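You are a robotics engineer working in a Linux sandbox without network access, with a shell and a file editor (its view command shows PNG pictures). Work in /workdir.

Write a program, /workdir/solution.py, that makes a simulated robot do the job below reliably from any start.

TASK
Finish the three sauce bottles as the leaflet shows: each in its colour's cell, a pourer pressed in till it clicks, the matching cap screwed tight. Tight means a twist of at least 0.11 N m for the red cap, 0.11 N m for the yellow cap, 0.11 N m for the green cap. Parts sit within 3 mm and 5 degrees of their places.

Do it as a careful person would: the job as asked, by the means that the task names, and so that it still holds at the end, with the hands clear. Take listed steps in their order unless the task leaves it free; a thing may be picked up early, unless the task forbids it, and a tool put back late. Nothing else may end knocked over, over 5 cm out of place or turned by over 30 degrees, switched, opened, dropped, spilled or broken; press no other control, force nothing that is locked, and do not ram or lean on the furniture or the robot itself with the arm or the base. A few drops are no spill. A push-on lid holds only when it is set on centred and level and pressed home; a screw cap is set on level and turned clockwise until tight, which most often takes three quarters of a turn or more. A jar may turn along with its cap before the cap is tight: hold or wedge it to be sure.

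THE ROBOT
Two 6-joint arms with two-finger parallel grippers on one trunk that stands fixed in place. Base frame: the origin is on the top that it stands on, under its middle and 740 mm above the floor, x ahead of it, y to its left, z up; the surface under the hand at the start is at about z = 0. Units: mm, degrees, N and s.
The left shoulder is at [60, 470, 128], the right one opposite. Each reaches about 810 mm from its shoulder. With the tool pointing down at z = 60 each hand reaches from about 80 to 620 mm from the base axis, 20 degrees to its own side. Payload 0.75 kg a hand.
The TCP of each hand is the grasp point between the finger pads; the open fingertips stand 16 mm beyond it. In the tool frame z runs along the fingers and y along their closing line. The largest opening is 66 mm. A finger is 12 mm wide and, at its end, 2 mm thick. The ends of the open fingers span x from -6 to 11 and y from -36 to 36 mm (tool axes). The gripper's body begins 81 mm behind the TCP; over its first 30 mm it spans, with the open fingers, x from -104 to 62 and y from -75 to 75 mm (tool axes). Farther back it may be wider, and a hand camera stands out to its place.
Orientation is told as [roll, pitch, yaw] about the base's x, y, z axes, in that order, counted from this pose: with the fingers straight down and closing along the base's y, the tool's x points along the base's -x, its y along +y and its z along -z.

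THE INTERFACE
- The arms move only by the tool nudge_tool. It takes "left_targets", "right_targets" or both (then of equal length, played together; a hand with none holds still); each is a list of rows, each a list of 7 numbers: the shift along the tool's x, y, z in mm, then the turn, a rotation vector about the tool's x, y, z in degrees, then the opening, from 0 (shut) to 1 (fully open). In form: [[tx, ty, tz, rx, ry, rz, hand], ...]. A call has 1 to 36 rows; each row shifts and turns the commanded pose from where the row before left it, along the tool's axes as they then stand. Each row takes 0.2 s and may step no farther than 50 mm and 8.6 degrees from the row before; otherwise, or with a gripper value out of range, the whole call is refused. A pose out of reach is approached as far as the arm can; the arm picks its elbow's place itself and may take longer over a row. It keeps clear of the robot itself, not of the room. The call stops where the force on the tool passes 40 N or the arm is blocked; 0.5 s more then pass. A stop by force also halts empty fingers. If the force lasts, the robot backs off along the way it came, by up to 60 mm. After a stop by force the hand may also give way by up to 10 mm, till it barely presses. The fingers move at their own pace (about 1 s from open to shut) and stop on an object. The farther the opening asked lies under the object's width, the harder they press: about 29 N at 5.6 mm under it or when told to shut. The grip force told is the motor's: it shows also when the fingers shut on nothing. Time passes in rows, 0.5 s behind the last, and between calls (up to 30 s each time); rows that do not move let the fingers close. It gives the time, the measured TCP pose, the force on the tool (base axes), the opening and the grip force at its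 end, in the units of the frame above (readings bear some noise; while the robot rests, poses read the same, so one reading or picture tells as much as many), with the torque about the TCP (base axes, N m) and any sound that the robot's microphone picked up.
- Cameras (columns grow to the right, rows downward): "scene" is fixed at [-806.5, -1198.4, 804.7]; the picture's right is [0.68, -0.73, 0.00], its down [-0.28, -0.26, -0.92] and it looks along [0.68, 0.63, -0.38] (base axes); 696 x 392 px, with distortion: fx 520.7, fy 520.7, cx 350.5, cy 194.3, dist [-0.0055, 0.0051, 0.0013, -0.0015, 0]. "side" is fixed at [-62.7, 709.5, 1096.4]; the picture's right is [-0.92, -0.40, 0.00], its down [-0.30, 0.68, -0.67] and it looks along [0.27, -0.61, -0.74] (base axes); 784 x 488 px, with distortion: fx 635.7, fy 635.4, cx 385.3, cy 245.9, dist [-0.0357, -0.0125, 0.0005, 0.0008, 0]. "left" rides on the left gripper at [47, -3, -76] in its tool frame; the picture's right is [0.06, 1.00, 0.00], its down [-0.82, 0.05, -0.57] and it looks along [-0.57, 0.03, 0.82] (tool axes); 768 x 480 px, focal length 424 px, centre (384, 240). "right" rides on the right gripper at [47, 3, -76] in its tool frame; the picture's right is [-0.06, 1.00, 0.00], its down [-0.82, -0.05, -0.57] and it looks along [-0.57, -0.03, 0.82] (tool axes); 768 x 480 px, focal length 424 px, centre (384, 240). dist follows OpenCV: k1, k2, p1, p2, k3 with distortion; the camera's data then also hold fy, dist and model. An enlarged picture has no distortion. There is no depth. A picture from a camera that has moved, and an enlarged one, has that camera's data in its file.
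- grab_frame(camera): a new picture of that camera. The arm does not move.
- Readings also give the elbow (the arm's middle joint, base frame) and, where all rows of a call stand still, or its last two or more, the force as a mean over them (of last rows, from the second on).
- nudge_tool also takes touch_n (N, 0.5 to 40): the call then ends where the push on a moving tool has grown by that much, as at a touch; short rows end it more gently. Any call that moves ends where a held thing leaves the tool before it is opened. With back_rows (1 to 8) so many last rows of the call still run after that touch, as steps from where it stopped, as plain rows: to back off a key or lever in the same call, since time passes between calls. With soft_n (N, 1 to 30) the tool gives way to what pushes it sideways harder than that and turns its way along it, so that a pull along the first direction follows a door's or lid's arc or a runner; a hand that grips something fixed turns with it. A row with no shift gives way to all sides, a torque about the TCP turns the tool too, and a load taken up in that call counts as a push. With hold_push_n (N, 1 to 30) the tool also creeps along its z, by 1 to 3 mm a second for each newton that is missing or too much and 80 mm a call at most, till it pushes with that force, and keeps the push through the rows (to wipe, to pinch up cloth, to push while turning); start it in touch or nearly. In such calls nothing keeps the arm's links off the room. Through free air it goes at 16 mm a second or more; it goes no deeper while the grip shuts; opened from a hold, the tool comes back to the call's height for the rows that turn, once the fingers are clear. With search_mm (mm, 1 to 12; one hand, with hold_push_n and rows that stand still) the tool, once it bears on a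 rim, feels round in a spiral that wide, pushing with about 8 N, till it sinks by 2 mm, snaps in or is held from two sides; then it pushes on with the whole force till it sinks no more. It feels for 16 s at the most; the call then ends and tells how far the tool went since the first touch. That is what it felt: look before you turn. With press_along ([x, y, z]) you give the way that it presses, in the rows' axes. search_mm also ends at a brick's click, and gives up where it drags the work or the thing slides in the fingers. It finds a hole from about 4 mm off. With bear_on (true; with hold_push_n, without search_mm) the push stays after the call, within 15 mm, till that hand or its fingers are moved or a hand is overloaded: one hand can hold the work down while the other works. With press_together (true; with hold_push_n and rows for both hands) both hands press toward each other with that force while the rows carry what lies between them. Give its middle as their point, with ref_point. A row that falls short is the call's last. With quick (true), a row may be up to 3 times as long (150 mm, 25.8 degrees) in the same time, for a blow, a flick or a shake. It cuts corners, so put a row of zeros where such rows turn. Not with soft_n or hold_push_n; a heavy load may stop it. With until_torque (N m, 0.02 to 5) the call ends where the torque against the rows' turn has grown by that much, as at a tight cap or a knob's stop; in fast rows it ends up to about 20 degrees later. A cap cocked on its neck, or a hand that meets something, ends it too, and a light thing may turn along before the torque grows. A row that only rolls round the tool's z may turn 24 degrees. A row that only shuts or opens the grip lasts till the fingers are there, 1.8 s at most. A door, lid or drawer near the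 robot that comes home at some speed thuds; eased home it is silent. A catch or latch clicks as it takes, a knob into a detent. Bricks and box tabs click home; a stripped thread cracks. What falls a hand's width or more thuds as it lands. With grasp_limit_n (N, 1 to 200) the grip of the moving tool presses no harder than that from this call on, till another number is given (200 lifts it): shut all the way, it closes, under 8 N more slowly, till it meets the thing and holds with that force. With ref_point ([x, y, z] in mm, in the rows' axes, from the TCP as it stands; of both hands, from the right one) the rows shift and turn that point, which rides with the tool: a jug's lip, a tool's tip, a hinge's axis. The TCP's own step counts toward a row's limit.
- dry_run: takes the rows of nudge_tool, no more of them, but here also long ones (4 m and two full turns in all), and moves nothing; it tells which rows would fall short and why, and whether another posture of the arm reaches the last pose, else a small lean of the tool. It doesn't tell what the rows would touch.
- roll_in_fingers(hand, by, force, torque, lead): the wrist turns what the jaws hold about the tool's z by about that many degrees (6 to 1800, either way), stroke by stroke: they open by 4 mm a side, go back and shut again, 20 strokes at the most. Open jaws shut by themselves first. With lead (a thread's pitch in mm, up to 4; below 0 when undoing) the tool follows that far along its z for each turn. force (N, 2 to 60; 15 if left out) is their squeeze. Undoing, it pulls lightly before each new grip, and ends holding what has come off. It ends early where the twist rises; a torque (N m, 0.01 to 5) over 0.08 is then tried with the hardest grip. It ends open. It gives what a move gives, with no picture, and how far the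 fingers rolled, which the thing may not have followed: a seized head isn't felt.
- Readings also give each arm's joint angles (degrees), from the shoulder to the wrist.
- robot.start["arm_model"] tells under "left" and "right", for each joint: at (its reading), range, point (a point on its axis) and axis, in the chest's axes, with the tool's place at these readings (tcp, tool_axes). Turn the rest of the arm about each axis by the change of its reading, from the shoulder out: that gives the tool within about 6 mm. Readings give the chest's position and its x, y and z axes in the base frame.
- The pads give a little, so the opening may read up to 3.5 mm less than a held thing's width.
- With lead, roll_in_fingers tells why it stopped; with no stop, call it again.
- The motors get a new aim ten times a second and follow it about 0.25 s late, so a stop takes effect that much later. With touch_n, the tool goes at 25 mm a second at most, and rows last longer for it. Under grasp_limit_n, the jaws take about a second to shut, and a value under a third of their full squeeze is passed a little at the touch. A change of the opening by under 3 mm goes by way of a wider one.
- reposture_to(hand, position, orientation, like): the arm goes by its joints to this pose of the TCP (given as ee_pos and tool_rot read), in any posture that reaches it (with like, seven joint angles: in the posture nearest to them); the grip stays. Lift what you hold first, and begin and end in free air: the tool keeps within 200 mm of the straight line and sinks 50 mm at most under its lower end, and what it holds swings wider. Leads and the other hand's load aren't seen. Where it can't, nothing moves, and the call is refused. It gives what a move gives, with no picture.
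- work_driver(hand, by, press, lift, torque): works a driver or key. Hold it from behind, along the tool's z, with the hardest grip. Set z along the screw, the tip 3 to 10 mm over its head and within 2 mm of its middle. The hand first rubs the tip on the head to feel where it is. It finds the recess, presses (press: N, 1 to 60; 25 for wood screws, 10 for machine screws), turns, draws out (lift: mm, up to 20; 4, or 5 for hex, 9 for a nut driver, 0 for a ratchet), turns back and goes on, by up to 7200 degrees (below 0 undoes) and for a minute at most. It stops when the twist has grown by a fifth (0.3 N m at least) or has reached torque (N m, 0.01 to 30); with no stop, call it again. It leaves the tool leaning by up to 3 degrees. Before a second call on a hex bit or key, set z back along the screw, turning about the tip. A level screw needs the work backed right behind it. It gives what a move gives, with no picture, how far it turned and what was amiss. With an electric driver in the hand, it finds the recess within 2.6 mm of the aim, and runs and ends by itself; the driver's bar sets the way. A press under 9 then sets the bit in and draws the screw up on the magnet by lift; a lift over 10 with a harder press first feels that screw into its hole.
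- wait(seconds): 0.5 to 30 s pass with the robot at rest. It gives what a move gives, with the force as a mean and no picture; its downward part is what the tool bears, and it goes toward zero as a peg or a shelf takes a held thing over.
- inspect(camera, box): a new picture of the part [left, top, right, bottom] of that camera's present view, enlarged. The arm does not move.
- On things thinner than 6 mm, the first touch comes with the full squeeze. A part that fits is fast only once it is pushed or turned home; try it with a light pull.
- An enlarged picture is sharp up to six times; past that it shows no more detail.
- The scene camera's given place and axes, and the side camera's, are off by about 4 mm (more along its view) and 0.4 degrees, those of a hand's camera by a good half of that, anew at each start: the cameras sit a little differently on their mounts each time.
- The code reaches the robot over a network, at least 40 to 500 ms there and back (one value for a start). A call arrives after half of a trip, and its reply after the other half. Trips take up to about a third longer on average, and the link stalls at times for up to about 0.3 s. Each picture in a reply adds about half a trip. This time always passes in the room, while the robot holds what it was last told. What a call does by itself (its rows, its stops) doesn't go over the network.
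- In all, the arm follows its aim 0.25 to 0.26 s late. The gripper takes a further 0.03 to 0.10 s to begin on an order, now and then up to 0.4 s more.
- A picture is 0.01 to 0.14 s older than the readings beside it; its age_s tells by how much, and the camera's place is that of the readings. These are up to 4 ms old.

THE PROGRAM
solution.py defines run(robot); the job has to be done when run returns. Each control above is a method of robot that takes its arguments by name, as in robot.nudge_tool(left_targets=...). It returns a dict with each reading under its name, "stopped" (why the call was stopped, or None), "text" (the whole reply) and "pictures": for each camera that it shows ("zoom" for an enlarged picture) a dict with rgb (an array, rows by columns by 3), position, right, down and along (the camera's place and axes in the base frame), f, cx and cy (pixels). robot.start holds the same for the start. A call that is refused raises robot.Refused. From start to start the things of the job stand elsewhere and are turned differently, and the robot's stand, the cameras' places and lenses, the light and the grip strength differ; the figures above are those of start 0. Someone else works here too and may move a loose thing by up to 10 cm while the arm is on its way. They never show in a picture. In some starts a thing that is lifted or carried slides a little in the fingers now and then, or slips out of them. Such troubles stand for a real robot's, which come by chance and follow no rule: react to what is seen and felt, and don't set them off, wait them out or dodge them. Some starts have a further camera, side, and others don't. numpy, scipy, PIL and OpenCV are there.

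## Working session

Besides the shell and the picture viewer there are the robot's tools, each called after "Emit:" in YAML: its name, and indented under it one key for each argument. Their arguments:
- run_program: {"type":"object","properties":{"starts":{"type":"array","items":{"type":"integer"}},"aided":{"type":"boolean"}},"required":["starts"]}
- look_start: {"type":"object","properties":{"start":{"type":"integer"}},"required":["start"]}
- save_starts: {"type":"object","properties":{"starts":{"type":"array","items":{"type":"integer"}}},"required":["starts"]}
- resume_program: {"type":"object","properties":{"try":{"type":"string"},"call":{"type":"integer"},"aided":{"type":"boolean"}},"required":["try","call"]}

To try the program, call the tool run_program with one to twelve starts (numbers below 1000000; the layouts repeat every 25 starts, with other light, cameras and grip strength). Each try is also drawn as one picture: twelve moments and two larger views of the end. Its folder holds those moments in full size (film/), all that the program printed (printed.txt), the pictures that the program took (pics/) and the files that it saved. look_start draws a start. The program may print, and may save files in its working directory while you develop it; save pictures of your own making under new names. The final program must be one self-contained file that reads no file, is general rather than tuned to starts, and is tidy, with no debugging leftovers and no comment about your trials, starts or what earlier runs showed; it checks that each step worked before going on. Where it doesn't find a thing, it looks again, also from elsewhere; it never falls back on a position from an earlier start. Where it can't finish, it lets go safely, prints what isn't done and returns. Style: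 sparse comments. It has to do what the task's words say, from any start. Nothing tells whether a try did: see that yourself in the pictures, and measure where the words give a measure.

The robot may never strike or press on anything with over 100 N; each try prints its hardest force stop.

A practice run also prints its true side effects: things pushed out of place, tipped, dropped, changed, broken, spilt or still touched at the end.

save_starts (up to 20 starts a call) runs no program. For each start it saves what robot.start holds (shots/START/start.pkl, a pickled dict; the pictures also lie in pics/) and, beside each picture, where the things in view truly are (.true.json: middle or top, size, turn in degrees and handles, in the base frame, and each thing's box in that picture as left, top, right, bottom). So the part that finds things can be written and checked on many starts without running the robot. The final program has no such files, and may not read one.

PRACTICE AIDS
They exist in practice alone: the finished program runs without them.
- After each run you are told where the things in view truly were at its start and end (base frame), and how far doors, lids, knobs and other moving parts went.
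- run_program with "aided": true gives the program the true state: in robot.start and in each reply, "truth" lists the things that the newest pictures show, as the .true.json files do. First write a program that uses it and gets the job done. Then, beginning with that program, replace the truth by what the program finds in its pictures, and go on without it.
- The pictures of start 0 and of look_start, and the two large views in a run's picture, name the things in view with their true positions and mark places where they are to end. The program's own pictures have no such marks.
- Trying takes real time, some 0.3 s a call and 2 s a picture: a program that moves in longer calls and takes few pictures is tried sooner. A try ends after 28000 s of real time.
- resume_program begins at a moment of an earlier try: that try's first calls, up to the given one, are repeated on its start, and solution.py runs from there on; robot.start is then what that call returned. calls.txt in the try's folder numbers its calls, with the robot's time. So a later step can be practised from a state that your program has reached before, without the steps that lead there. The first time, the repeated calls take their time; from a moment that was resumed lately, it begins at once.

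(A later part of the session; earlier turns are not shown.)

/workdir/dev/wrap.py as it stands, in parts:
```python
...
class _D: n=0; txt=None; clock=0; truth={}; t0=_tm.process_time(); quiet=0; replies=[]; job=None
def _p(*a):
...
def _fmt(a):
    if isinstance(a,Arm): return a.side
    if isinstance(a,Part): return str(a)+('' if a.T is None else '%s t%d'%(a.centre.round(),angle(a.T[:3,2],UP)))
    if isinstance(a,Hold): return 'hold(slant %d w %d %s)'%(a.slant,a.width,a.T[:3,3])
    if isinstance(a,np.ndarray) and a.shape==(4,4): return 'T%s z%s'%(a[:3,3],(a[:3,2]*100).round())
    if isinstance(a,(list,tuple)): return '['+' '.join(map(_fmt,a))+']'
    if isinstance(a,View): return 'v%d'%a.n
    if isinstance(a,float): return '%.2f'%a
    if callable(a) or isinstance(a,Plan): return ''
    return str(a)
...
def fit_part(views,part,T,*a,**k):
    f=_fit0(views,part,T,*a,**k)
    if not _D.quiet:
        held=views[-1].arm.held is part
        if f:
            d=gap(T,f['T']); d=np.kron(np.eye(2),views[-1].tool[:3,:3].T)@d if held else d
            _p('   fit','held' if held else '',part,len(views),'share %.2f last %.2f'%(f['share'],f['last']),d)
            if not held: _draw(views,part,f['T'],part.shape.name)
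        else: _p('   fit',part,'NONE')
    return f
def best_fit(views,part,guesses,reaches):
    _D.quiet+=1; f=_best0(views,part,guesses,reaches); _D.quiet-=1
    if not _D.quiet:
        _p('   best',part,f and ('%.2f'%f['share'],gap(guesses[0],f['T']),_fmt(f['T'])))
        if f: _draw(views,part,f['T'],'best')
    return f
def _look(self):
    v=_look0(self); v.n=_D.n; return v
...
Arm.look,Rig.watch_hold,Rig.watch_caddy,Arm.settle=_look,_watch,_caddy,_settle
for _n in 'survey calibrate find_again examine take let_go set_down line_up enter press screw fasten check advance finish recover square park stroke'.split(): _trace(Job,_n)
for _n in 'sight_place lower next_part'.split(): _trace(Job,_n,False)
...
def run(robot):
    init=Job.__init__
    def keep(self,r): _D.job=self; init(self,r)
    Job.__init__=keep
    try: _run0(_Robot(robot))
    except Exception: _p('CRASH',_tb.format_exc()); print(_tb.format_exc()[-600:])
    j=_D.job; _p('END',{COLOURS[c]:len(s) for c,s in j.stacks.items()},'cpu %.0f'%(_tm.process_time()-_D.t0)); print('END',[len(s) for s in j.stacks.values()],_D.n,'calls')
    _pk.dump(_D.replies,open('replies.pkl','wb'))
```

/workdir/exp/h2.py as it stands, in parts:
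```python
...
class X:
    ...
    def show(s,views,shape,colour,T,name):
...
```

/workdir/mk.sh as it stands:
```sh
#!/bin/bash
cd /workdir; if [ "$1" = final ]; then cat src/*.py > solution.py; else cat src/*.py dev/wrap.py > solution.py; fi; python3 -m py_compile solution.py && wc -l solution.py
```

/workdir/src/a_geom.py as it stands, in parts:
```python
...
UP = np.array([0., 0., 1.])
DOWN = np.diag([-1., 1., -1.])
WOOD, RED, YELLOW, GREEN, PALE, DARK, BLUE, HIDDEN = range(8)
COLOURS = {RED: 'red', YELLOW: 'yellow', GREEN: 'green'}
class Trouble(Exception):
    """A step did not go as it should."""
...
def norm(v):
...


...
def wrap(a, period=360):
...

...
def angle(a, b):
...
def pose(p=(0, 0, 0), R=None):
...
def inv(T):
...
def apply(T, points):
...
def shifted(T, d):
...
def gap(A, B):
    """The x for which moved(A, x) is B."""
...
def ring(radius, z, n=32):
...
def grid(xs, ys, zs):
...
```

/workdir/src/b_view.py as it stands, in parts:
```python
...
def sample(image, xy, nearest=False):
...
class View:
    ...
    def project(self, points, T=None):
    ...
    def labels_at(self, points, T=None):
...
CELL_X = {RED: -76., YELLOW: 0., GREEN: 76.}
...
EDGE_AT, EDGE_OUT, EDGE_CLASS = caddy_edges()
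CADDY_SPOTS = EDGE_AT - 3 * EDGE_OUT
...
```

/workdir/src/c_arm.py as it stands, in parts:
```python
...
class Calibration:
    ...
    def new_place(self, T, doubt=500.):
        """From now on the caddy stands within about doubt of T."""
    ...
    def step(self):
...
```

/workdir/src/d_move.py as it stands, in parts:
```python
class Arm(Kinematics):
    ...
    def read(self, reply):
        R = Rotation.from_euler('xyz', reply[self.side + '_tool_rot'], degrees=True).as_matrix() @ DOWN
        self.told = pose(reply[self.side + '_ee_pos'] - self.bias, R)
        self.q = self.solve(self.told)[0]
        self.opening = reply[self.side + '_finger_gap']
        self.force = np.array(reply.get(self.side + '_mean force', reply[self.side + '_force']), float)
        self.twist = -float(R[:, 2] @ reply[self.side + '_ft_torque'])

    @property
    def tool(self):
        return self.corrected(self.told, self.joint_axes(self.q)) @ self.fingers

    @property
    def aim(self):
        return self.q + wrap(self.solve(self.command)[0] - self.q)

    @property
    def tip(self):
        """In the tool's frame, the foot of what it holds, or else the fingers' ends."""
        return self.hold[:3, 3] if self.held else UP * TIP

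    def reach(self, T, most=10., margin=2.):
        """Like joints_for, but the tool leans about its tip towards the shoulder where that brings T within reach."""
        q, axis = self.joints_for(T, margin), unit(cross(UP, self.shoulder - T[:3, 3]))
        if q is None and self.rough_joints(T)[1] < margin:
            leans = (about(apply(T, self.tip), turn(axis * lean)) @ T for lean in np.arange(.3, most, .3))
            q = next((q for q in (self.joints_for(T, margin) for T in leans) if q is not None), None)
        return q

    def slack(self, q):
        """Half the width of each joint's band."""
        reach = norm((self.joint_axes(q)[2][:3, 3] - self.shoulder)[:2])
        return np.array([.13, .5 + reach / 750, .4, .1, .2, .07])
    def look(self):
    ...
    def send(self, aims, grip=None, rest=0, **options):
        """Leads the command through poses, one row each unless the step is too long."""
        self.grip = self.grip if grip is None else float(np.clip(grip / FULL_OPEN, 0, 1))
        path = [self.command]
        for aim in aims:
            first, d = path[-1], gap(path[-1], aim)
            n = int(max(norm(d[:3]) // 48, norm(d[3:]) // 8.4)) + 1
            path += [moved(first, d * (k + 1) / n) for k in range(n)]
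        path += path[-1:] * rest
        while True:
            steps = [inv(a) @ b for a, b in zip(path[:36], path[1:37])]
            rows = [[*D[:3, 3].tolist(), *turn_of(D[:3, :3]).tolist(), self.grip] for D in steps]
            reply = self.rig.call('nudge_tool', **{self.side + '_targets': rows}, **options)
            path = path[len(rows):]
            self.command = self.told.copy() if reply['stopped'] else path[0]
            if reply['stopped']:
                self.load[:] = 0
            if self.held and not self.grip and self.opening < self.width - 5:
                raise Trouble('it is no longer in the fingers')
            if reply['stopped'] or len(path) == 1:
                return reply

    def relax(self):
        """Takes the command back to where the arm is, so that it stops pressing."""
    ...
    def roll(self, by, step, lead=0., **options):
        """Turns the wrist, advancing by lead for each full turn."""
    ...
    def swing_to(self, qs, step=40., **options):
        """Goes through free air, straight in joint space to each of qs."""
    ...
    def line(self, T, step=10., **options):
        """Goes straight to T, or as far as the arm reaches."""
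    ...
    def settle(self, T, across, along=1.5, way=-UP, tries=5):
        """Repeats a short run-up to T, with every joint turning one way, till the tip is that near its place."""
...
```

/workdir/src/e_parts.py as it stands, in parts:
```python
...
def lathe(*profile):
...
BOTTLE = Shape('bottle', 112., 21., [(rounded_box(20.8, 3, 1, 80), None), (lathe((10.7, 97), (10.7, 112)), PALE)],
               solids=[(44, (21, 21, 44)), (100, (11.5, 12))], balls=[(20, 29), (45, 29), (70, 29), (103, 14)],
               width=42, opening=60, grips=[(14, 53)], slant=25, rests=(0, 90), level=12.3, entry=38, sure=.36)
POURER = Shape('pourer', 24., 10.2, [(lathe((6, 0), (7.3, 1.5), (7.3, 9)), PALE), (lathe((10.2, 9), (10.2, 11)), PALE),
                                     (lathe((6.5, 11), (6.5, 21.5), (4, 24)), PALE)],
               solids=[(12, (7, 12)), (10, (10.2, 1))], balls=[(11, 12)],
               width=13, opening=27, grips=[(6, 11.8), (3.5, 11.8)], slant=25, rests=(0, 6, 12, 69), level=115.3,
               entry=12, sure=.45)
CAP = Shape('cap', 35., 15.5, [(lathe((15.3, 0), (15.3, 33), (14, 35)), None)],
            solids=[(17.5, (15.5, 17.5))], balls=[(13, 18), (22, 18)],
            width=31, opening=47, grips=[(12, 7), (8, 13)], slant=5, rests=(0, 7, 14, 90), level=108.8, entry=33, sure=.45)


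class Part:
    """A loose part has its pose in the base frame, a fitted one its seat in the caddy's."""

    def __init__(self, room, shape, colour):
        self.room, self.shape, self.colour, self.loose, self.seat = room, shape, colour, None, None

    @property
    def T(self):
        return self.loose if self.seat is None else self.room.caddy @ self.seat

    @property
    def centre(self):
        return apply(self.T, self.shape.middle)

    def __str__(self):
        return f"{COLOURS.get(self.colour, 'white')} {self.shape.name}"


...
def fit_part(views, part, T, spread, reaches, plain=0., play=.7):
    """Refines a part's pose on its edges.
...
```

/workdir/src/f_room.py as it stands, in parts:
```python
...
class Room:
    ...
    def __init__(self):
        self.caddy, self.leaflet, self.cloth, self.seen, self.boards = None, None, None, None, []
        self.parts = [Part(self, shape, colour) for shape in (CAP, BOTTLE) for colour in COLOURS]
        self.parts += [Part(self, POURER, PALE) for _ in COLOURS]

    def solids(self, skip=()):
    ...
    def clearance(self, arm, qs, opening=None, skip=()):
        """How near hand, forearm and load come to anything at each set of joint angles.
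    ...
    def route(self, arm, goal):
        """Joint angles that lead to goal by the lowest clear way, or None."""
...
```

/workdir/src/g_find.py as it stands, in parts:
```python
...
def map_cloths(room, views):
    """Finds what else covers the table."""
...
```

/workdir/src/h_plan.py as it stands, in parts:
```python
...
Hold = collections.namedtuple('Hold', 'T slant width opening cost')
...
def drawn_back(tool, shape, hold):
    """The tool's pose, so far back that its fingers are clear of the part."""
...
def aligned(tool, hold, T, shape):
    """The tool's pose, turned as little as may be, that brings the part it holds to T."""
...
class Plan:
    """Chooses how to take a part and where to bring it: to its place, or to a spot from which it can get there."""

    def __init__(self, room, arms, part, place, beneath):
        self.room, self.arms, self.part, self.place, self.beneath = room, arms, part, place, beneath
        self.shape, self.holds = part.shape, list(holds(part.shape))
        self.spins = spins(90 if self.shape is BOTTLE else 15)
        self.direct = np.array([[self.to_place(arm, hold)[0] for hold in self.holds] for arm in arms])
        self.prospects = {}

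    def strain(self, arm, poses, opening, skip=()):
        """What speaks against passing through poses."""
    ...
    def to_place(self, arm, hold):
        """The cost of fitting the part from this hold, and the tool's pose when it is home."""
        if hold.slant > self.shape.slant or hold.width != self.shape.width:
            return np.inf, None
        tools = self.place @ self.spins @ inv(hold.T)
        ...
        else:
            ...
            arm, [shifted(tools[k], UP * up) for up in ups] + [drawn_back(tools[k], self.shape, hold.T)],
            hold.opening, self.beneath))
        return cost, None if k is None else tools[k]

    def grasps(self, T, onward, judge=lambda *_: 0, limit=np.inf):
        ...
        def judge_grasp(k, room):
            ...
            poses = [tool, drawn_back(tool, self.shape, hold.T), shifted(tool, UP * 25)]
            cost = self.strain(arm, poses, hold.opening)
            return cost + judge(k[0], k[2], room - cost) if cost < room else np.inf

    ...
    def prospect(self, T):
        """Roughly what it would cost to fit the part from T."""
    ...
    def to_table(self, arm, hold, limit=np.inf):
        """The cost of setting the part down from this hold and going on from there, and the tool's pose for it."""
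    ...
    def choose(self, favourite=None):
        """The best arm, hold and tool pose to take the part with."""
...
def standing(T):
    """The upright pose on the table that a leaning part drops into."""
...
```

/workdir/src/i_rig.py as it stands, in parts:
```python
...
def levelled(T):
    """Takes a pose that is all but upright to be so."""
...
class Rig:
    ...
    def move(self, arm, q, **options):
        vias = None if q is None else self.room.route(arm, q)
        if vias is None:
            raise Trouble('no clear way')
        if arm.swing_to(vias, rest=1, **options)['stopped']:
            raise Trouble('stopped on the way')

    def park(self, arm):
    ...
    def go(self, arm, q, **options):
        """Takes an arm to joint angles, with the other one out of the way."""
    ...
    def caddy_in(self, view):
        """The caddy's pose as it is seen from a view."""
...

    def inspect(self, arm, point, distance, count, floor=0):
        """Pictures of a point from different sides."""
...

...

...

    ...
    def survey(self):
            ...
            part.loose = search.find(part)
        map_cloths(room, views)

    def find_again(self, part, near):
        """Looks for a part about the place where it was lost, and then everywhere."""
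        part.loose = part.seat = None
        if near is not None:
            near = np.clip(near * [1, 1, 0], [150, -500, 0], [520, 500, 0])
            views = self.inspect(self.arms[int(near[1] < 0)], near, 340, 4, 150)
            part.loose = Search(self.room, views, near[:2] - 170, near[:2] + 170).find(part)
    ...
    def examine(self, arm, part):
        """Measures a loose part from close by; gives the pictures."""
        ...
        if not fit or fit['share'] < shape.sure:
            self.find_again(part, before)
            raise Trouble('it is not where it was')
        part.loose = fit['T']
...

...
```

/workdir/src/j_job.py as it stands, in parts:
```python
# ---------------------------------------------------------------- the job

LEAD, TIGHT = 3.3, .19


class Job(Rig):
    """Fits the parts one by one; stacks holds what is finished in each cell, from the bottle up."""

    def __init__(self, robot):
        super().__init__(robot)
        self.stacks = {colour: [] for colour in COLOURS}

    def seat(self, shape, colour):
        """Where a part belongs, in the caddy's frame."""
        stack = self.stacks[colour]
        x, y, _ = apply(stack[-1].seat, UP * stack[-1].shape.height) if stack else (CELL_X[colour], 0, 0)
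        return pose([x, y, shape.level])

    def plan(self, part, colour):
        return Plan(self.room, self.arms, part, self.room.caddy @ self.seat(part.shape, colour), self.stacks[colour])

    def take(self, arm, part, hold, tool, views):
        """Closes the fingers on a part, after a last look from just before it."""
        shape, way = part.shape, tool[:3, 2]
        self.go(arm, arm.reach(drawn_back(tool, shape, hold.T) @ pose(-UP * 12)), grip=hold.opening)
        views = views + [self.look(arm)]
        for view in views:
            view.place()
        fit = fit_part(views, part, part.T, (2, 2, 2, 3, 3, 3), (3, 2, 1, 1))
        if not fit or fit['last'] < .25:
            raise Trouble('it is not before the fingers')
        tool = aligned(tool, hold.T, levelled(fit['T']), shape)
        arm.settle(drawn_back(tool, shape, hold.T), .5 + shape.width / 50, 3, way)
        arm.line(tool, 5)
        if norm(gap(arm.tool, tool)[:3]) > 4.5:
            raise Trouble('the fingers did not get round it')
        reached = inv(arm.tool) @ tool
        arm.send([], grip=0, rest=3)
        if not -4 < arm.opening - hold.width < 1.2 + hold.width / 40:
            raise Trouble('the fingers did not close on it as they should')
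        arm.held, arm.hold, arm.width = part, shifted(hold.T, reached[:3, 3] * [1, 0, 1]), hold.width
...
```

View /workdir/v/a.jpg

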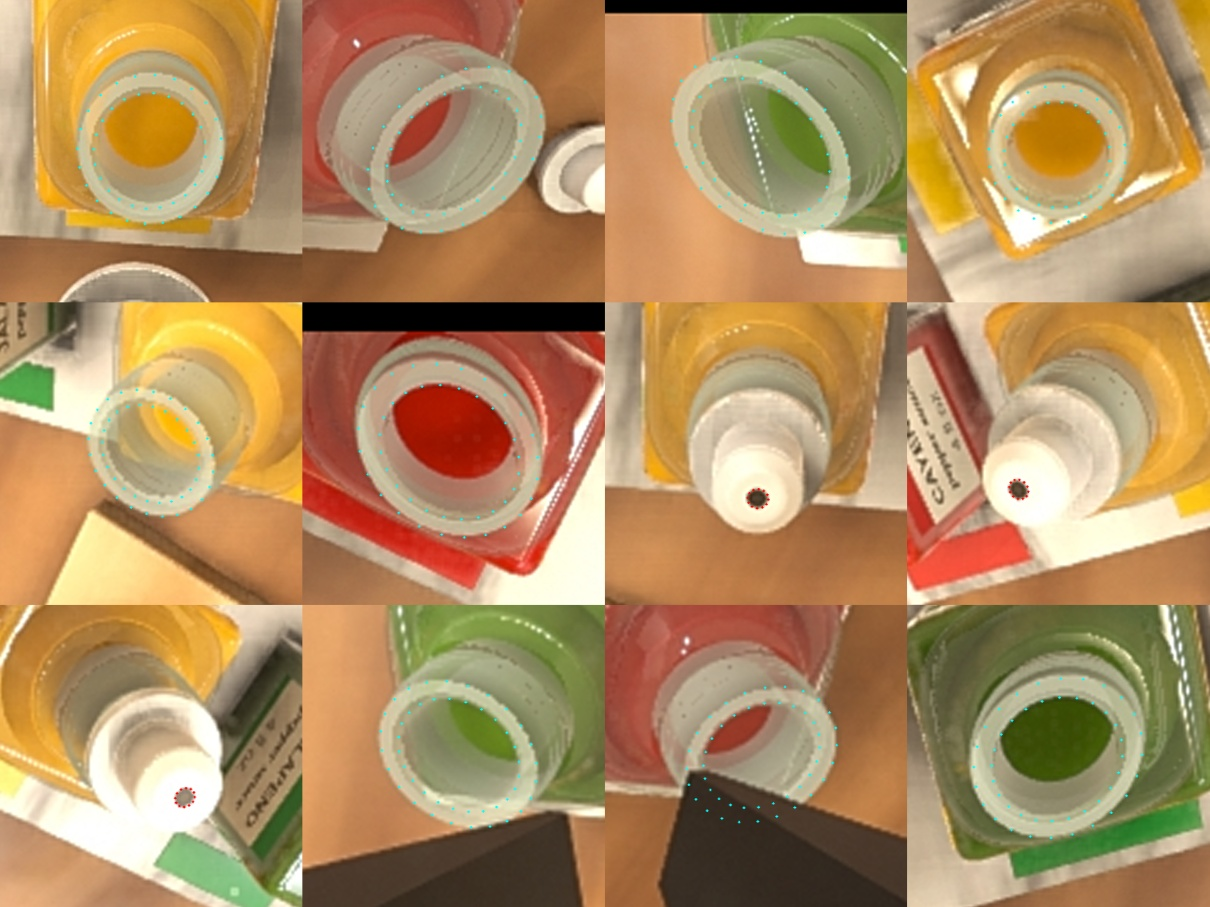

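```bash
cd /workdir && cp -r src /tmp/src_bak1 && python3 - <<'EOF'
import re
def sub(f,a,b,n=1):
    s=open(f).read(); assert s.count(a)>=1,(f,a); open(f,'w').write(s.replace(a,b) if n==0 else s.replace(a,b,n))
f='src/e_parts.py'
sub(f,'''    """A loose part has its pose in the base frame, a fitted one its seat in the caddy's."""

    def __init__(self, room, shape, colour):
        self.room, self.shape, self.colour, self.loose, self.seat = room, shape, colour, None, None
''','''    """A loose part has its pose in the base frame, one in the caddy its seat in the caddy's."""

    def __init__(self, room, shape, cell):
        self.room, self.shape, self.cell, self.colour = room, shape, cell, PALE if shape is POURER else cell
        self.loose, self.seat, self.lost_at, self.done, self.rounds = None, None, None, False, 0

    def lose(self, near):
        self.loose, self.seat, self.lost_at, self.done = None, None, near, False
''')
sub(f,'''    def __str__(self):
        return f"{COLOURS.get(self.colour, 'white')} {self.shape.name}"
''','''    @property
    def beneath(self):
        """The finished parts under it, from the bottle up."""
        return [part for shape in ORDER[:ORDER.index(self.shape)] for part in self.room.parts
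                if part.shape is shape and part.cell == self.cell and part.done]

    @property
    def home(self):
        """Where it belongs, in the caddy's frame."""
        x, y = CELL_X[self.cell], 0
        for part in self.beneath:
            x, y, _ = apply(part.seat, UP * part.shape.height)
        return pose([x, y, self.shape.level])

    def __str__(self):
        return f'{self.shape.name} of the {COLOURS[self.cell]} cell'
''')
sub(f,'''entry=33, sure=.45)
''','''entry=33, sure=.45)
ORDER = [BOTTLE, POURER, CAP]
''')
s=open(f).read()
s=s.rstrip()+'''


# Radii of the bright and the dark circles on top of a part: a bottle's rim, the hole in a pourer.
CIRCLES = {BOTTLE: ((8.8, 9.5, 10.2), (7.7, 11.4)), POURER: ((2.1, 2.9), (.5, 1))}


def find_top(views, shape, T, heights=(0,)):
    """Shifts an upright part's pose till the circles on its top show best; the share tells how far round they do."""
    images, best = [np.log(view.rgb.min(2) + np.float32(25)) for view in views], np.zeros(3)
    for spots in (grid(*[np.arange(-4, 4.1, .5)] * 2, heights), grid(*[np.arange(-.6, .61, .15)] * 2, [0])):
        spots = spots + best
        bright, dark = [np.mean([[sample(image, view.project(apply(T, spots[:, None] + ring(r, shape.height, 24))))
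                                  for view, image in zip(views, images)] for r in radii], 0) for radii in CIRCLES[shape]]
        k = np.tanh((bright - dark) / .8).mean((0, 2)).argmax()
        best = spots[k]
    return dict(T=T @ pose(best), share=float(np.median((bright[:, k] - dark[:, k] > .1).mean(1))))


'''
open(f,'w').write(s)
f='src/f_room.py'
sub(f,'''        self.parts = [Part(self, shape, colour) for shape in (CAP, BOTTLE) for colour in COLOURS]
        self.parts += [Part(self, POURER, PALE) for _ in COLOURS]
''','''        self.parts = [Part(self, shape, cell) for shape in (CAP, BOTTLE, POURER) for cell in COLOURS]
''')
f='src/d_move.py'
sub(f,'''                raise Trouble('it is no longer in the fingers')
''','''                self.held.lose(self.tool[:3, 3])
                self.held = None
                raise Trouble('it slipped out of the fingers')
''')
f='src/h_plan.py'
sub(f,'''    def __init__(self, room, arms, part, place, beneath):
        self.room, self.arms, self.part, self.place, self.beneath = room, arms, part, place, beneath
''','''    def __init__(self, arms, part):
        self.room, self.arms, self.part, self.place = part.room, arms, part, part.room.caddy @ part.home
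''')
sub(f,'hold.opening, self.beneath))','hold.opening, self.part.beneath))')
sub(f,'''            cost = self.strain(arm, poses, hold.opening)
''','''            cost = self.strain(arm, poses, hold.opening, () if self.part.seat is None else self.part.beneath)
''')
f='src/i_rig.py'
sub(f,'''        vias = None if q is None else self.room.route(arm, q)
        if vias is None:
            raise Trouble('no clear way')
        if arm.swing_to(vias, rest=1, **options)['stopped']:
            raise Trouble('stopped on the way')
''','''        for step in (40, 20, 12):
            vias = None if q is None else self.room.route(arm, q)
            if vias is None:
                raise Trouble('no clear way')
            if not arm.swing_to(vias, step, rest=1, **options)['stopped']:
                return
            arm.line(shifted(arm.tool, UP * 40))
        raise Trouble('stopped on the way')
''')
sub(f,'''        map_cloths(room, views)

    def find_again(self, part, near):
        """Looks for a part about the place where it was lost, and then everywhere."""
        part.loose = part.seat = None
        if near is not None:
            near = np.clip(near * [1, 1, 0], [150, -500, 0], [520, 500, 0])
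''','''        pourers = sorted((part for part in loose if part.shape is POURER and part.T is not None),
                         key=lambda part: (room.caddy @ part.home)[1, 3])
        for part, T in zip(pourers, sorted((part.T for part in pourers), key=lambda T: T[1, 3])):
            part.loose = T
        map_cloths(room, views)

    def find_again(self, part):
        """Looks for a part about the place where it was lost, and then everywhere."""
        if part.lost_at is not None:
            near = np.clip(part.lost_at * [1, 1, 0], [150, -500, 0], [520, 500, 0])
''')
sub(f,'''            self.find_again(part, before)
''','''            part.lose(before)
''')
sub(f,'''    def inspect(self, arm''','''    def vantage(self, arm, view, tool, points):
        """Joint angles level with a pose, from which points show past the fingers and their load as they are in view."""
        camera, poses = inv(view.tool) @ view.T, [shifted(tool, d) for d in grid(*[range(-96, 97, 8)] * 2, [0])]
        merits = [(view.labels_at(points, T @ camera) != HIDDEN).mean() - .002 * norm(T[:3, 3] - tool[:3, 3]) for T in poses]
        qs = (arm.reach(poses[k], 15) for k in np.argsort(merits)[::-1])
        return next((q for q in qs if q is not None and self.room.clearance(arm, [q])[0] > 12), None)

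    def inspect(self, arm''')
open('src/j_job.py','w').write('''# ---------------------------------------------------------------- the job

LEAD, TIGHT = 3.3, .19


class Job(Rig):
    """Fits the parts one by one."""

    def take(self, arm, part, hold, tool, views):
        """Closes the fingers on a part, after a last look from just before it."""
        shape, way = part.shape, tool[:3, 2]
        self.go(arm, arm.reach(drawn_back(tool, shape, hold.T) @ pose(-UP * 12)), grip=hold.opening)
        views = views + [self.look(arm)]
        if part.seat is None:
            for view in views:
                view.place()
            fit = fit_part(views, part, part.T, (2, 2, 2, 3, 3, 3), (3, 2, 1, 1))
            if not fit or fit['last'] < .25:
                raise Trouble('it is not before the fingers')
            part.loose = levelled(fit['T'])
        tool = aligned(tool, hold.T, levelled(part.T), shape)
        arm.settle(drawn_back(tool, shape, hold.T), .5 + shape.width / 50, 3, way)
        arm.line(tool, 5)
        if norm(gap(arm.tool, tool)[:3]) > 4.5:
            raise Trouble('the fingers did not get round it')
        reached = inv(arm.tool) @ tool
        arm.send([], grip=0, rest=3)
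        if not -4 < arm.opening - hold.width < 1.2 + hold.width / 40:
            raise Trouble('the fingers did not close on it as they should')
        arm.held, arm.hold, arm.width = part, shifted(hold.T, reached[:3, 3] * [1, 0, 1]), hold.width

    def lift(self, arm):
        """Raises the held part clear of where it stands; gives a picture of it."""
        part = arm.held
        self.clicked, part.seat, part.loose = False, None, part.T
        sunk = part.shape.level + part.shape.entry - part.T[2, 3]
        arm.line(shifted(arm.tool, UP * (sunk + 12 if 0 < sunk < part.shape.entry + 5 else 30)), 5)
        return self.look(arm)

    def let_go(self, arm):
        """Opens the fingers and draws them back."""
        shape, hold = arm.held.shape, arm.hold
        arm.relax()
        arm.held = None
        arm.send([], grip=arm.opening + shape.opening - shape.width, rest=2)
        arm.line(drawn_back(arm.tool, shape, hold), 6)

    def set_down(self, arm, plan):
        """Sets the held part where it is best taken anew, or else where it came from."""
        part = arm.held
        tool = plan.to_table(arm, Hold(arm.hold, 0, arm.width, arm.width + part.shape.opening - part.shape.width, 0))[1]
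        tool = aligned(arm.tool, arm.hold, part.loose, part.shape) if tool is None else tool
        T = tool @ arm.hold
        self.go(arm, arm.reach(shifted(tool, UP * 30)))
        self.look(arm)
        tool = aligned(tool, arm.hold, T, part.shape)
        arm.line(shifted(tool, UP * 6), 6)
        arm.line(shifted(tool, -UP * 2.5), 1.5, rest=1)
        T = arm.tool @ arm.hold
        part.loose = standing(T) if T[2, 2] > .7 else T
        self.let_go(arm)

    def sight_place(self, part, view):
        """Where the held part must go, by a picture; None if that does not show."""
        place = self.caddy_in(view) @ part.home
        if part.shape is BOTTLE:
            return None if view.over_caddy is None else place
        below = part.beneath[-1].shape
        fit = find_top([view], below, shifted(place, UP * (below.level - part.shape.level)))
        return shifted(fit['T'], UP * (part.shape.level - below.level)) if fit['share'] > .7 else None

    def line_up(self, arm, tool):
        """Brings the held part to just over its place; gives the tool's pose for when it is home."""
        part, view, place = arm.held, self.look(arm), None
        shape, home = part.shape, self.room.caddy @ part.home
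        if shape is BOTTLE:
            signs = apply(self.room.caddy, CADDY_SPOTS[EDGE_CLASS != PALE])
        else:
            signs = apply(home, lathe((8, 6), (16, 6), (24, 6))) + UP * 20 * (shape is CAP)
        for height in (60, 25, 95):
            self.go(arm, self.vantage(arm, view, shifted(tool, UP * (shape.entry + height)), signs))
            view = self.look(arm)
            seen = self.sight_place(part, view)
            place = place if seen is None else seen
            if place is not None and height == 25:
                break
        if place is None or norm(gap(home, place)[:3]) > 15:
            raise Trouble('its place is not where it was')
        self.go(arm, arm.reach(shifted(tool, UP * (shape.entry + 15))))
        for _ in range(3):
            hold = arm.hold
            if shape is CAP and (angle(hold[:3, 2], -UP) > 6 or norm(hold[:2, 3]) > 3):
                raise Trouble('it sits askew in the fingers')
            tool = aligned(tool, pose(hold[:3, 3], DOWN) if shape is CAP else hold, place, shape)
            arm.settle(shifted(tool, UP * shape.entry), .6)
            self.look(arm)
            if norm(arm.hold[:3, 3] - hold[:3, 3]) < 1.2:
                return tool
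        raise Trouble('it keeps sliding in the fingers')

    def lower(self, arm, tool, height, step=2.):
        """Lowers the tool to a height over a pose; tells by how much it stays above that pose."""
        arm.line(shifted(tool, UP * height), step, rest=1)
        return apply(arm.tool, arm.tip)[2] - apply(tool, arm.tip)[2]

    def enter(self, arm, tool):
        """Gets the held part over the rim of its place."""
        shape = arm.held.shape
        aim, passed = {BOTTLE: (24, 29), POURER: (3, 6.5), CAP: (8, 13)}[shape]
        for _ in range(3):
            tool = self.line_up(arm, tool)
            if self.lower(arm, tool, aim) < passed or self.lower(arm, tool, aim - 2) < passed:
                return tool
            arm.relax()
            arm.line(shifted(tool, UP * (shape.entry + 15)), 5)
        raise Trouble('it does not go in')

    def press(self, arm):
        """Pushes the held pourer down till it clicks."""
        light = arm.force[2]
        for _ in range(16):
            if self.clicked or arm.force[2] - light > 28:
                break
            if arm.send([shifted(arm.command, -UP * 2.5)], rest=1)['stopped']:
                break
        return self.clicked

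    def stroke(self, arm):
        """The angles between which the wrist is free to roll."""
        rolls = np.arange(-165, 166, 10.)
        free = self.room.clearance(arm, [np.r_[arm.q[:5], roll] for roll in rolls], CAP.opening, arm.held.beneath)
        runs = ndimage.label(free > min(7, free.max() - 1))[0]
        return rolls[runs == runs[np.argmin(abs(rolls - arm.q[5]) + 999 * (runs == 0))]][[0, -1]]

    def screw(self, arm):
        """Turns the held cap, stroke by stroke, till the twist has risen well over that of running it down."""
        arm.send([shifted(arm.command, -UP * d) for d in (2, 4, 6)])
        (low, high), idle, turned = self.stroke(arm), [], 0
        while turned < 1500:
            if arm.q[5] > high - 30:
                arm.send([], grip=CAP.opening - 5, rest=2)
                arm.roll(low - arm.q[5], 8)
                idle.append(-arm.twist)
                arm.send([], grip=0, rest=3)
            before = arm.q[5]
            stopped = arm.roll(min(high - 10 - before, 90), 5, LEAD, until_torque=.1)['stopped']
            turned += max(arm.q[5] - before, 10)
            if not stopped and arm.twist < np.median(idle or [.1]) + .08:
                idle.append(arm.twist)
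                continue
            for _ in range(8):
                arm.roll(1.5, 1, rest=1)
                if arm.twist > np.median(idle or [.1]) + TIGHT:
                    return True
        return False

    def fasten(self, arm, tool):
        """Takes the held part home from within the rim, and lets go; tells whether that was felt to work."""
        part = arm.held
        part.seat = part.home
        if part.shape is BOTTLE:
            felt = self.lower(arm, tool, -2, 3) < 4
        else:
            felt = self.press(arm) if part.shape is POURER else self.screw(arm)
        self.let_go(arm)
        self.calibration.new_place(self.room.caddy, 1.5)
        return felt

    def check(self, arm, part):
        """Measures a part in the caddy; tells whether it is home."""
        shape, home = part.shape, part.home
        views = self.inspect(arm, apply(self.room.caddy @ home, UP * shape.height * .8), 170 + shape.height / 3, 3, 165)
        caddy = self.caddy_in(views[-1])
        if shape is POURER:
            fits = [find_top(views, shape, caddy @ home, np.arange(-1.5, 12, .5))]
        else:
            fits = [fit_part(views, part, caddy @ shifted(home, UP * up), (2, 2, 4, 3, 3, 5), (5, 3, 2, 1, 1))
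                    for up in (0, 6, 12)]
        fit = max(filter(None, fits), key=lambda fit: fit['share'], default=None)
        if not fit or fit['share'] < (.85 if shape is POURER else .3):
            part.lose((caddy @ home)[:3, 3])
            raise Trouble('it is not in its place')
        part.seat = inv(caddy) @ fit['T']
        return norm(gap(home, part.seat)[:3]) < 2.8 and angle(part.seat[:3, 2], UP) < 4.5

    def advance(self, part):
        """One grasp: fits a part, or brings it to where the next grasp can."""
        if part.T is None:
            self.find_again(part)
        arm = Plan(self.arms, part).choose()[0]
        views = self.examine(arm, part) if part.seat is None else []
        plan = Plan(self.arms, part)
        taker, hold, tool = plan.choose(arm)
        if taker is not arm:
            return
        self.take(arm, part, hold, tool, views)
        if part.seat is None or part.shape is BOTTLE:
            self.lift(arm)
            tool = plan.to_place(arm, hold._replace(T=arm.hold))[1]
            if tool is None:
                self.set_down(arm, plan)
                return
            tool = self.enter(arm, tool)
        felt = self.fasten(arm, tool)
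        part.done = self.check(arm, part) and felt
        if not part.done:
            raise Trouble('it is not home')

    def free_hands(self, part):
        """After a trouble, lets go of the part where that is safe, and backs off."""
        for arm in [arm for arm in self.arms if arm not in self.parked]:
            arm.relax()
            if not arm.held:
                arm.send([], grip=max(arm.opening, arm.opening + 8, part.shape.opening), rest=2)
                arm.line(arm.tool @ pose(-UP * 40), 6)
            elif part.seat is not None:
                self.let_go(arm)
            else:
                arm.line(shifted(arm.tool, UP * 40), 5)
                self.set_down(arm, Plan(self.arms, part))

    def attempt(self, what, step, *arguments):
        try:
            step(*arguments)
            return True
        except (Trouble, self.robot.Refused) as trouble:
            print(f'{what}: {trouble}')
            return False

    def finish(self, part):
        """One round of attempts at a part."""
        part.rounds, troubles = part.rounds + 1, 0
        for _ in range(8):
            if not self.attempt(part, self.advance, part):
                troubles += 1
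                any(self.attempt(part, self.free_hands, part) for _ in range(3))
            if part.done or troubles == 3:
                return

    def next_part(self):
        """Bottles go first, then pourers, then caps, each time the easiest; what keeps failing waits till the end."""
        def urgency(part):
            return part.rounds > 1, ORDER.index(part.shape), part.rounds

        parts = [part for part in self.room.parts
                 if not part.done and part.rounds < 3 and len(part.beneath) == ORDER.index(part.shape)]
        parts = [part for part in parts if urgency(part) == min(map(urgency, parts))]
        return min(parts, key=lambda part: np.inf if part.T is None else Plan(self.arms, part).prospect(part.T),
                   default=None)

    def work(self):
        if any(self.attempt('survey', self.survey) for _ in range(3)):
            while not any(arm.held for arm in self.arms) and (part := self.next_part()):
                self.finish(part)
        for arm in self.arms:
            self.attempt('parking', self.park, arm)
        left = [str(part) for part in self.room.parts if not part.done]
        print('Not done: ' + ', '.join(left) if left else 'All three bottles are finished.')


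def run(robot):
    Job(robot).work()
''')
f='dev/wrap.py'
sub(f,"return str(a)+('' if","return COLOURS[a.cell][0]+a.shape.name+('' if")
sub(f,"screw fasten check advance finish recover square park stroke","screw fasten check advance finish free_hands lift stroke")
sub(f,"""_p('END',{COLOURS[c]:len(s) for c,s in j.stacks.items()},'cpu %.0f'%(_tm.process_time()-_D.t0)); print('END',[len(s) for s in j.stacks.values()],_D.n,'calls')""",
"""_p('END',sum(p.done for p in j.room.parts),'cpu %.0f'%(_tm.process_time()-_D.t0)); print(_D.n,'calls')""")
sub(f,"def _look(self):","""_top0=find_top
def find_top(views,shape,T,*a):
    f=_top0(views,shape,T,*a); _p('   top',shape.name,'share %.2f'%f['share'],(inv(T)@f['T'])[:3,3]); ims=[]
    for v in views:
        im=v.rgb[...,::-1].copy()
        for p in v.project(apply(f['T'],ring(10.7 if shape is BOTTLE else 2.5,shape.height,20))): cv2.circle(im,(int(p[0]*16),int(p[1]*16)),14,(255,255,0),-1,16,4)
        ims.append(im)
    cv2.imwrite('z%04d_top.jpg'%_D.n,np.hstack(ims)); return f
def _look(self):""")
sub(f,"'held' if held else '',part,len(views)","'held' if held else '',part.shape.name,len(views)")
sub(f,"_p('   best',part,","_p('   best',part.shape.name,")
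EOF
./mk.sh
cat > lg.sh <<'EOF'
#!/bin/bash
# lg.sh run from to [pattern to leave out]
awk -v a=${2:-0} -v b=${3:-99999} '$1>=a && $1<=b' /workdir/runs/$1/out.txt | grep -Ev "${4:-zzzz}" | sed 's/  */ /g; s/\[ /[/g; s/\. / /g' | cut -c1-${W:-170}
EOF
chmod +x lg.sh
```

```text
2002 solution.py
```

Emit:
run_program:
  starts: [4,20,10,17]
  aided: true

```text
start 4: the program ran to its end; ended at 1108 s after 511 calls; force stops 0; side effects: none; picture: runs/012_start4/film.png
truly, at the start (base frame, mm): marble caddy middle [261.0, -10.0, 23.0], turned -159.0 degrees; red sauce bottle middle [347.0, 141.0, 56.0], turned -119.0 degrees; yellow sauce bottle middle [249.0, 340.0, 66.0], turned -62.0 degrees; green sauce bottle middle [158.0, 241.0, 56.0], turned -30.0 degrees; white pourer middle [441.0, 22.0, 12.0], turned 136.0 degrees; red cap middle [382.0, -323.0, 18.0], turned -7.0 degrees; white pourer middle [427.0, 116.0, 12.0], turned -168.0 degrees; yellow cap middle [239.0, -286.0, 18.0], turned -90.0 degrees; white pourer middle [283.0, -142.0, 22.0], turned 72.0 degrees; green cap middle [515.0, -191.0, 18.0], turned 139.0 degrees; cap board middle [340.0, -190.0, 10.0], turned -90.0 degrees; pepper sauce leaflet middle [594.0, 84.0, 133.0], turned -85.0 degrees; bottle board middle [339.0, 304.0, 5.0], turned -91.0 degrees
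truly, at the end (base frame, mm): marble caddy middle [261.0, -10.0, 23.0], turned -159.0 degrees; red sauce bottle middle [332.0, 17.0, 68.0], turned -161.0 degrees; yellow sauce bottle middle [261.0, -9.0, 68.0], turned 20.0 degrees; green sauce bottle middle [190.0, -36.0, 68.0], turned -71.0 degrees; white pourer middle [261.0, -9.0, 127.0], turned 90.0 degrees; red cap middle [332.0, 17.0, 126.0], turned -173.0 degrees; white pourer middle [332.0, 17.0, 127.0], turned -179.0 degrees; yellow cap middle [263.0, -83.0, 16.0], turned 145.0 degrees; white pourer middle [190.0, -36.0, 127.0], turned 117.0 degrees; green cap middle [190.0, -36.0, 126.0], turned -70.0 degrees; blue dish cloth middle [331.0, -472.0, 19.0]; bottle board middle [339.0, 304.0, 5.0], turned -91.0 degrees; red napkin middle [351.0, 610.0, 13.0]; cap board middle [340.0, -190.0, 10.0], turned -90.0 degrees
truly, parts that move: white praline box back wall turns from 90 (shut) to 0 (open) degrees: -0 at the start, -0 to -0 on the way, -0 at the end; white praline box right lid wing turns from 90 (shut) to 0 (open) degrees: 0 at the start, 0 to 0 on the way, 0 at the end; white praline box lid flap turns from 90 (shut) to 0 (open) degrees: 0 at the start, 0 to 0 on the way, 0 at the end
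cap of the yellow cell: it slipped out of the fingers
cap of the yellow cell: no way to take it
cap of the yellow cell: no way to take it
cap of the yellow cell: no way to take it
cap of the yellow cell: no way to take it
cap of the yellow cell: no way to take it
cap of the yellow cell: no way to take it
cap of the yellow cell: no way to take it
cap of the yellow cell: no way to take it
Not done: cap of the yellow cell
511 calls

start 20: the program ran to its end; ended at 1076 s after 507 calls; force stops 0; side effects: none; picture: runs/012_start20/film.png
truly, at the start (base frame, mm): marble caddy middle [282.0, -74.0, 23.0], turned 92.0 degrees; red sauce bottle middle [401.0, 308.0, 56.0], turned 93.0 degrees; yellow sauce bottle middle [388.0, 112.0, 56.0], turned -79.0 degrees; green sauce bottle middle [183.0, 253.0, 56.0], turned 32.0 degrees; white pourer middle [174.0, -116.0, 12.0], turned 51.0 degrees; red cap middle [433.0, -25.0, 18.0], turned 154.0 degrees; white pourer middle [402.0, -396.0, 12.0], turned -45.0 degrees; yellow cap middle [302.0, -403.0, 18.0], turned -144.0 degrees; white pourer middle [294.0, -289.0, 22.0], turned 171.0 degrees; green cap middle [188.0, -18.0, 18.0], turned -61.0 degrees; red napkin middle [351.0, 509.0, 13.0]; cap board middle [340.0, -290.0, 10.0], turned -90.0 degrees; bottle board middle [348.0, 210.0, 5.0], turned -88.0 degrees; blue dish cloth middle [331.0, -572.0, 19.0]
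truly, at the end (base frame, mm): marble caddy middle [282.0, -74.0, 23.0], turned 92.0 degrees; red sauce bottle middle [284.0, -150.0, 68.0], turned 91.0 degrees; yellow sauce bottle middle [281.0, -74.0, 68.0], turned 90.0 degrees; green sauce bottle middle [279.0, 2.0, 68.0], turned 0.0 degrees; white pourer middle [279.0, 2.0, 127.0], turned -27.0 degrees; red cap middle [284.0, -150.0, 126.0], turned -39.0 degrees; white pourer middle [284.0, -150.0, 127.0], turned 17.0 degrees; yellow cap middle [281.0, -74.0, 126.0], turned 24.0 degrees; white pourer middle [281.0, -74.0, 127.0], turned -175.0 degrees; green cap middle [279.0, 2.0, 126.0], turned 20.0 degrees; red napkin middle [351.0, 509.0, 13.0]; blue dish cloth middle [331.0, -572.0, 19.0]; cap board middle [340.0, -290.0, 10.0], turned -90.0 degrees; bottle board middle [348.0, 210.0, 5.0], turned -88.0 degrees
truly, parts that move: door lever turns from 0 (shut) to 40 (open) degrees: -0 at the start, -0 to -0 on the way, -0 at the end
bottle of the red cell: no clear way
bottle of the red cell: the fingers did not get round it
bottle of the red cell: no clear way
All three bottles are finished.
507 calls

start 10: the program ran to its end; ended at 1223 s after 505 calls; force stops 0; side effects: none; picture: runs/012_start10/film.png
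truly, at the start (base frame, mm): marble caddy middle [386.0, 25.0, 23.0], turned 91.0 degrees; red sauce bottle middle [196.0, 125.0, 56.0], turned 82.0 degrees; yellow sauce bottle middle [342.0, 243.0, 66.0], turned -18.0 degrees; green sauce bottle middle [516.0, 288.0, 56.0], turned 79.0 degrees; white pourer middle [408.0, -267.0, 22.0], turned -1.0 degrees; red cap middle [291.0, -366.0, 18.0], turned -34.0 degrees; white pourer middle [395.0, -218.0, 22.0], turned 65.0 degrees; yellow cap middle [184.0, -225.0, 18.0], turned -55.0 degrees; white pourer middle [262.0, -22.0, 12.0], turned 2.0 degrees; green cap middle [438.0, -135.0, 18.0], turned -27.0 degrees; cap board middle [340.0, -240.0, 10.0], turned -90.0 degrees; bottle board middle [340.0, 260.0, 5.0], turned -90.0 degrees; pepper sauce leaflet middle [613.0, 4.0, 133.0], turned -89.0 degrees; blue dish cloth middle [331.0, -522.0, 19.0]
truly, at the end (base frame, mm): marble caddy middle [386.0, 25.0, 23.0], turned 91.0 degrees; red sauce bottle middle [387.0, -51.0, 68.0], turned 89.0 degrees; yellow sauce bottle middle [386.0, 25.0, 68.0], turned -91.0 degrees; green sauce bottle middle [385.0, 101.0, 68.0], turned -2.0 degrees; white pourer middle [387.0, -51.0, 127.0], turned 28.0 degrees; red cap middle [387.0, -51.0, 126.0], turned 155.0 degrees; white pourer middle [386.0, 25.0, 127.0], turned 92.0 degrees; yellow cap middle [386.0, 25.0, 126.0], turned 127.0 degrees; white pourer middle [385.0, 101.0, 127.0], turned 21.0 degrees; green cap middle [385.0, 101.0, 126.0], turned 121.0 degrees; blue dish cloth middle [331.0, -522.0, 19.0]; red napkin middle [351.0, 560.0, 13.0]; bottle board middle [340.0, 260.0, 5.0], turned -90.0 degrees; cap board middle [340.0, -240.0, 10.0], turned -90.0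 degrees
All three bottles are finished.
505 calls

start 17: the program ran to its end; ended at 958 s after 506 calls; force stops 0; side effects: none; picture: runs/012_start17/film.png
truly, at the start (base frame, mm): marble caddy middle [330.0, -69.0, 23.0], turned 21.0 degrees; red sauce bottle middle [186.0, 121.0, 56.0], turned 52.0 degrees; yellow sauce bottle middle [231.0, 295.0, 56.0], turned -89.0 degrees; green sauce bottle middle [335.0, 128.0, 56.0], turned 27.0 degrees; white pourer middle [307.0, -422.0, 12.0], turned 22.0 degrees; red cap middle [247.0, -390.0, 18.0], turned 63.0 degrees; white pourer middle [208.0, -268.0, 12.0], turned -32.0 degrees; yellow cap middle [323.0, -198.0, 18.0], turned 15.0 degrees; white pourer middle [390.0, -178.0, 12.0], turned -12.0 degrees; green cap middle [314.0, -351.0, 28.0], turned 16.0 degrees; pepper sauce leaflet middle [584.0, -78.0, 133.0], turned -93.0 degrees; cap board middle [337.0, -293.0, 10.0], turned -87.0 degrees; bottle board middle [422.0, 269.0, 5.0], turned -74.0 degrees; blue dish cloth middle [331.0, -572.0, 19.0]
truly, at the end (base frame, mm): marble caddy middle [330.0, -69.0, 23.0], turned 21.0 degrees; red sauce bottle middle [259.0, -96.0, 68.0], turned 19.0 degrees; yellow sauce bottle middle [330.0, -69.0, 68.0], turned -70.0 degrees; green sauce bottle middle [401.0, -42.0, 68.0], turned 20.0 degrees; white pourer middle [259.0, -96.0, 127.0], turned 71.0 degrees; red cap middle [259.0, -96.0, 126.0], turned -172.0 degrees; white pourer middle [330.0, -69.0, 127.0], turned 34.0 degrees; yellow cap middle [330.0, -69.0, 126.0], turned -38.0 degrees; white pourer middle [401.0, -42.0, 127.0], turned -6.0 degrees; green cap middle [401.0, -42.0, 126.0], turned -85.0 degrees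; red napkin middle [351.0, 509.0, 13.0]; blue dish cloth middle [331.0, -572.0, 19.0]; cap board middle [337.0, -293.0, 10.0], turned -87.0 degrees; bottle board middle [422.0, 269.0, 5.0], turned -74.0 degrees
bottle of the green cell: it is not where it was
pourer of the yellow cell: its place is not where it was
All three bottles are finished.
506 calls
```

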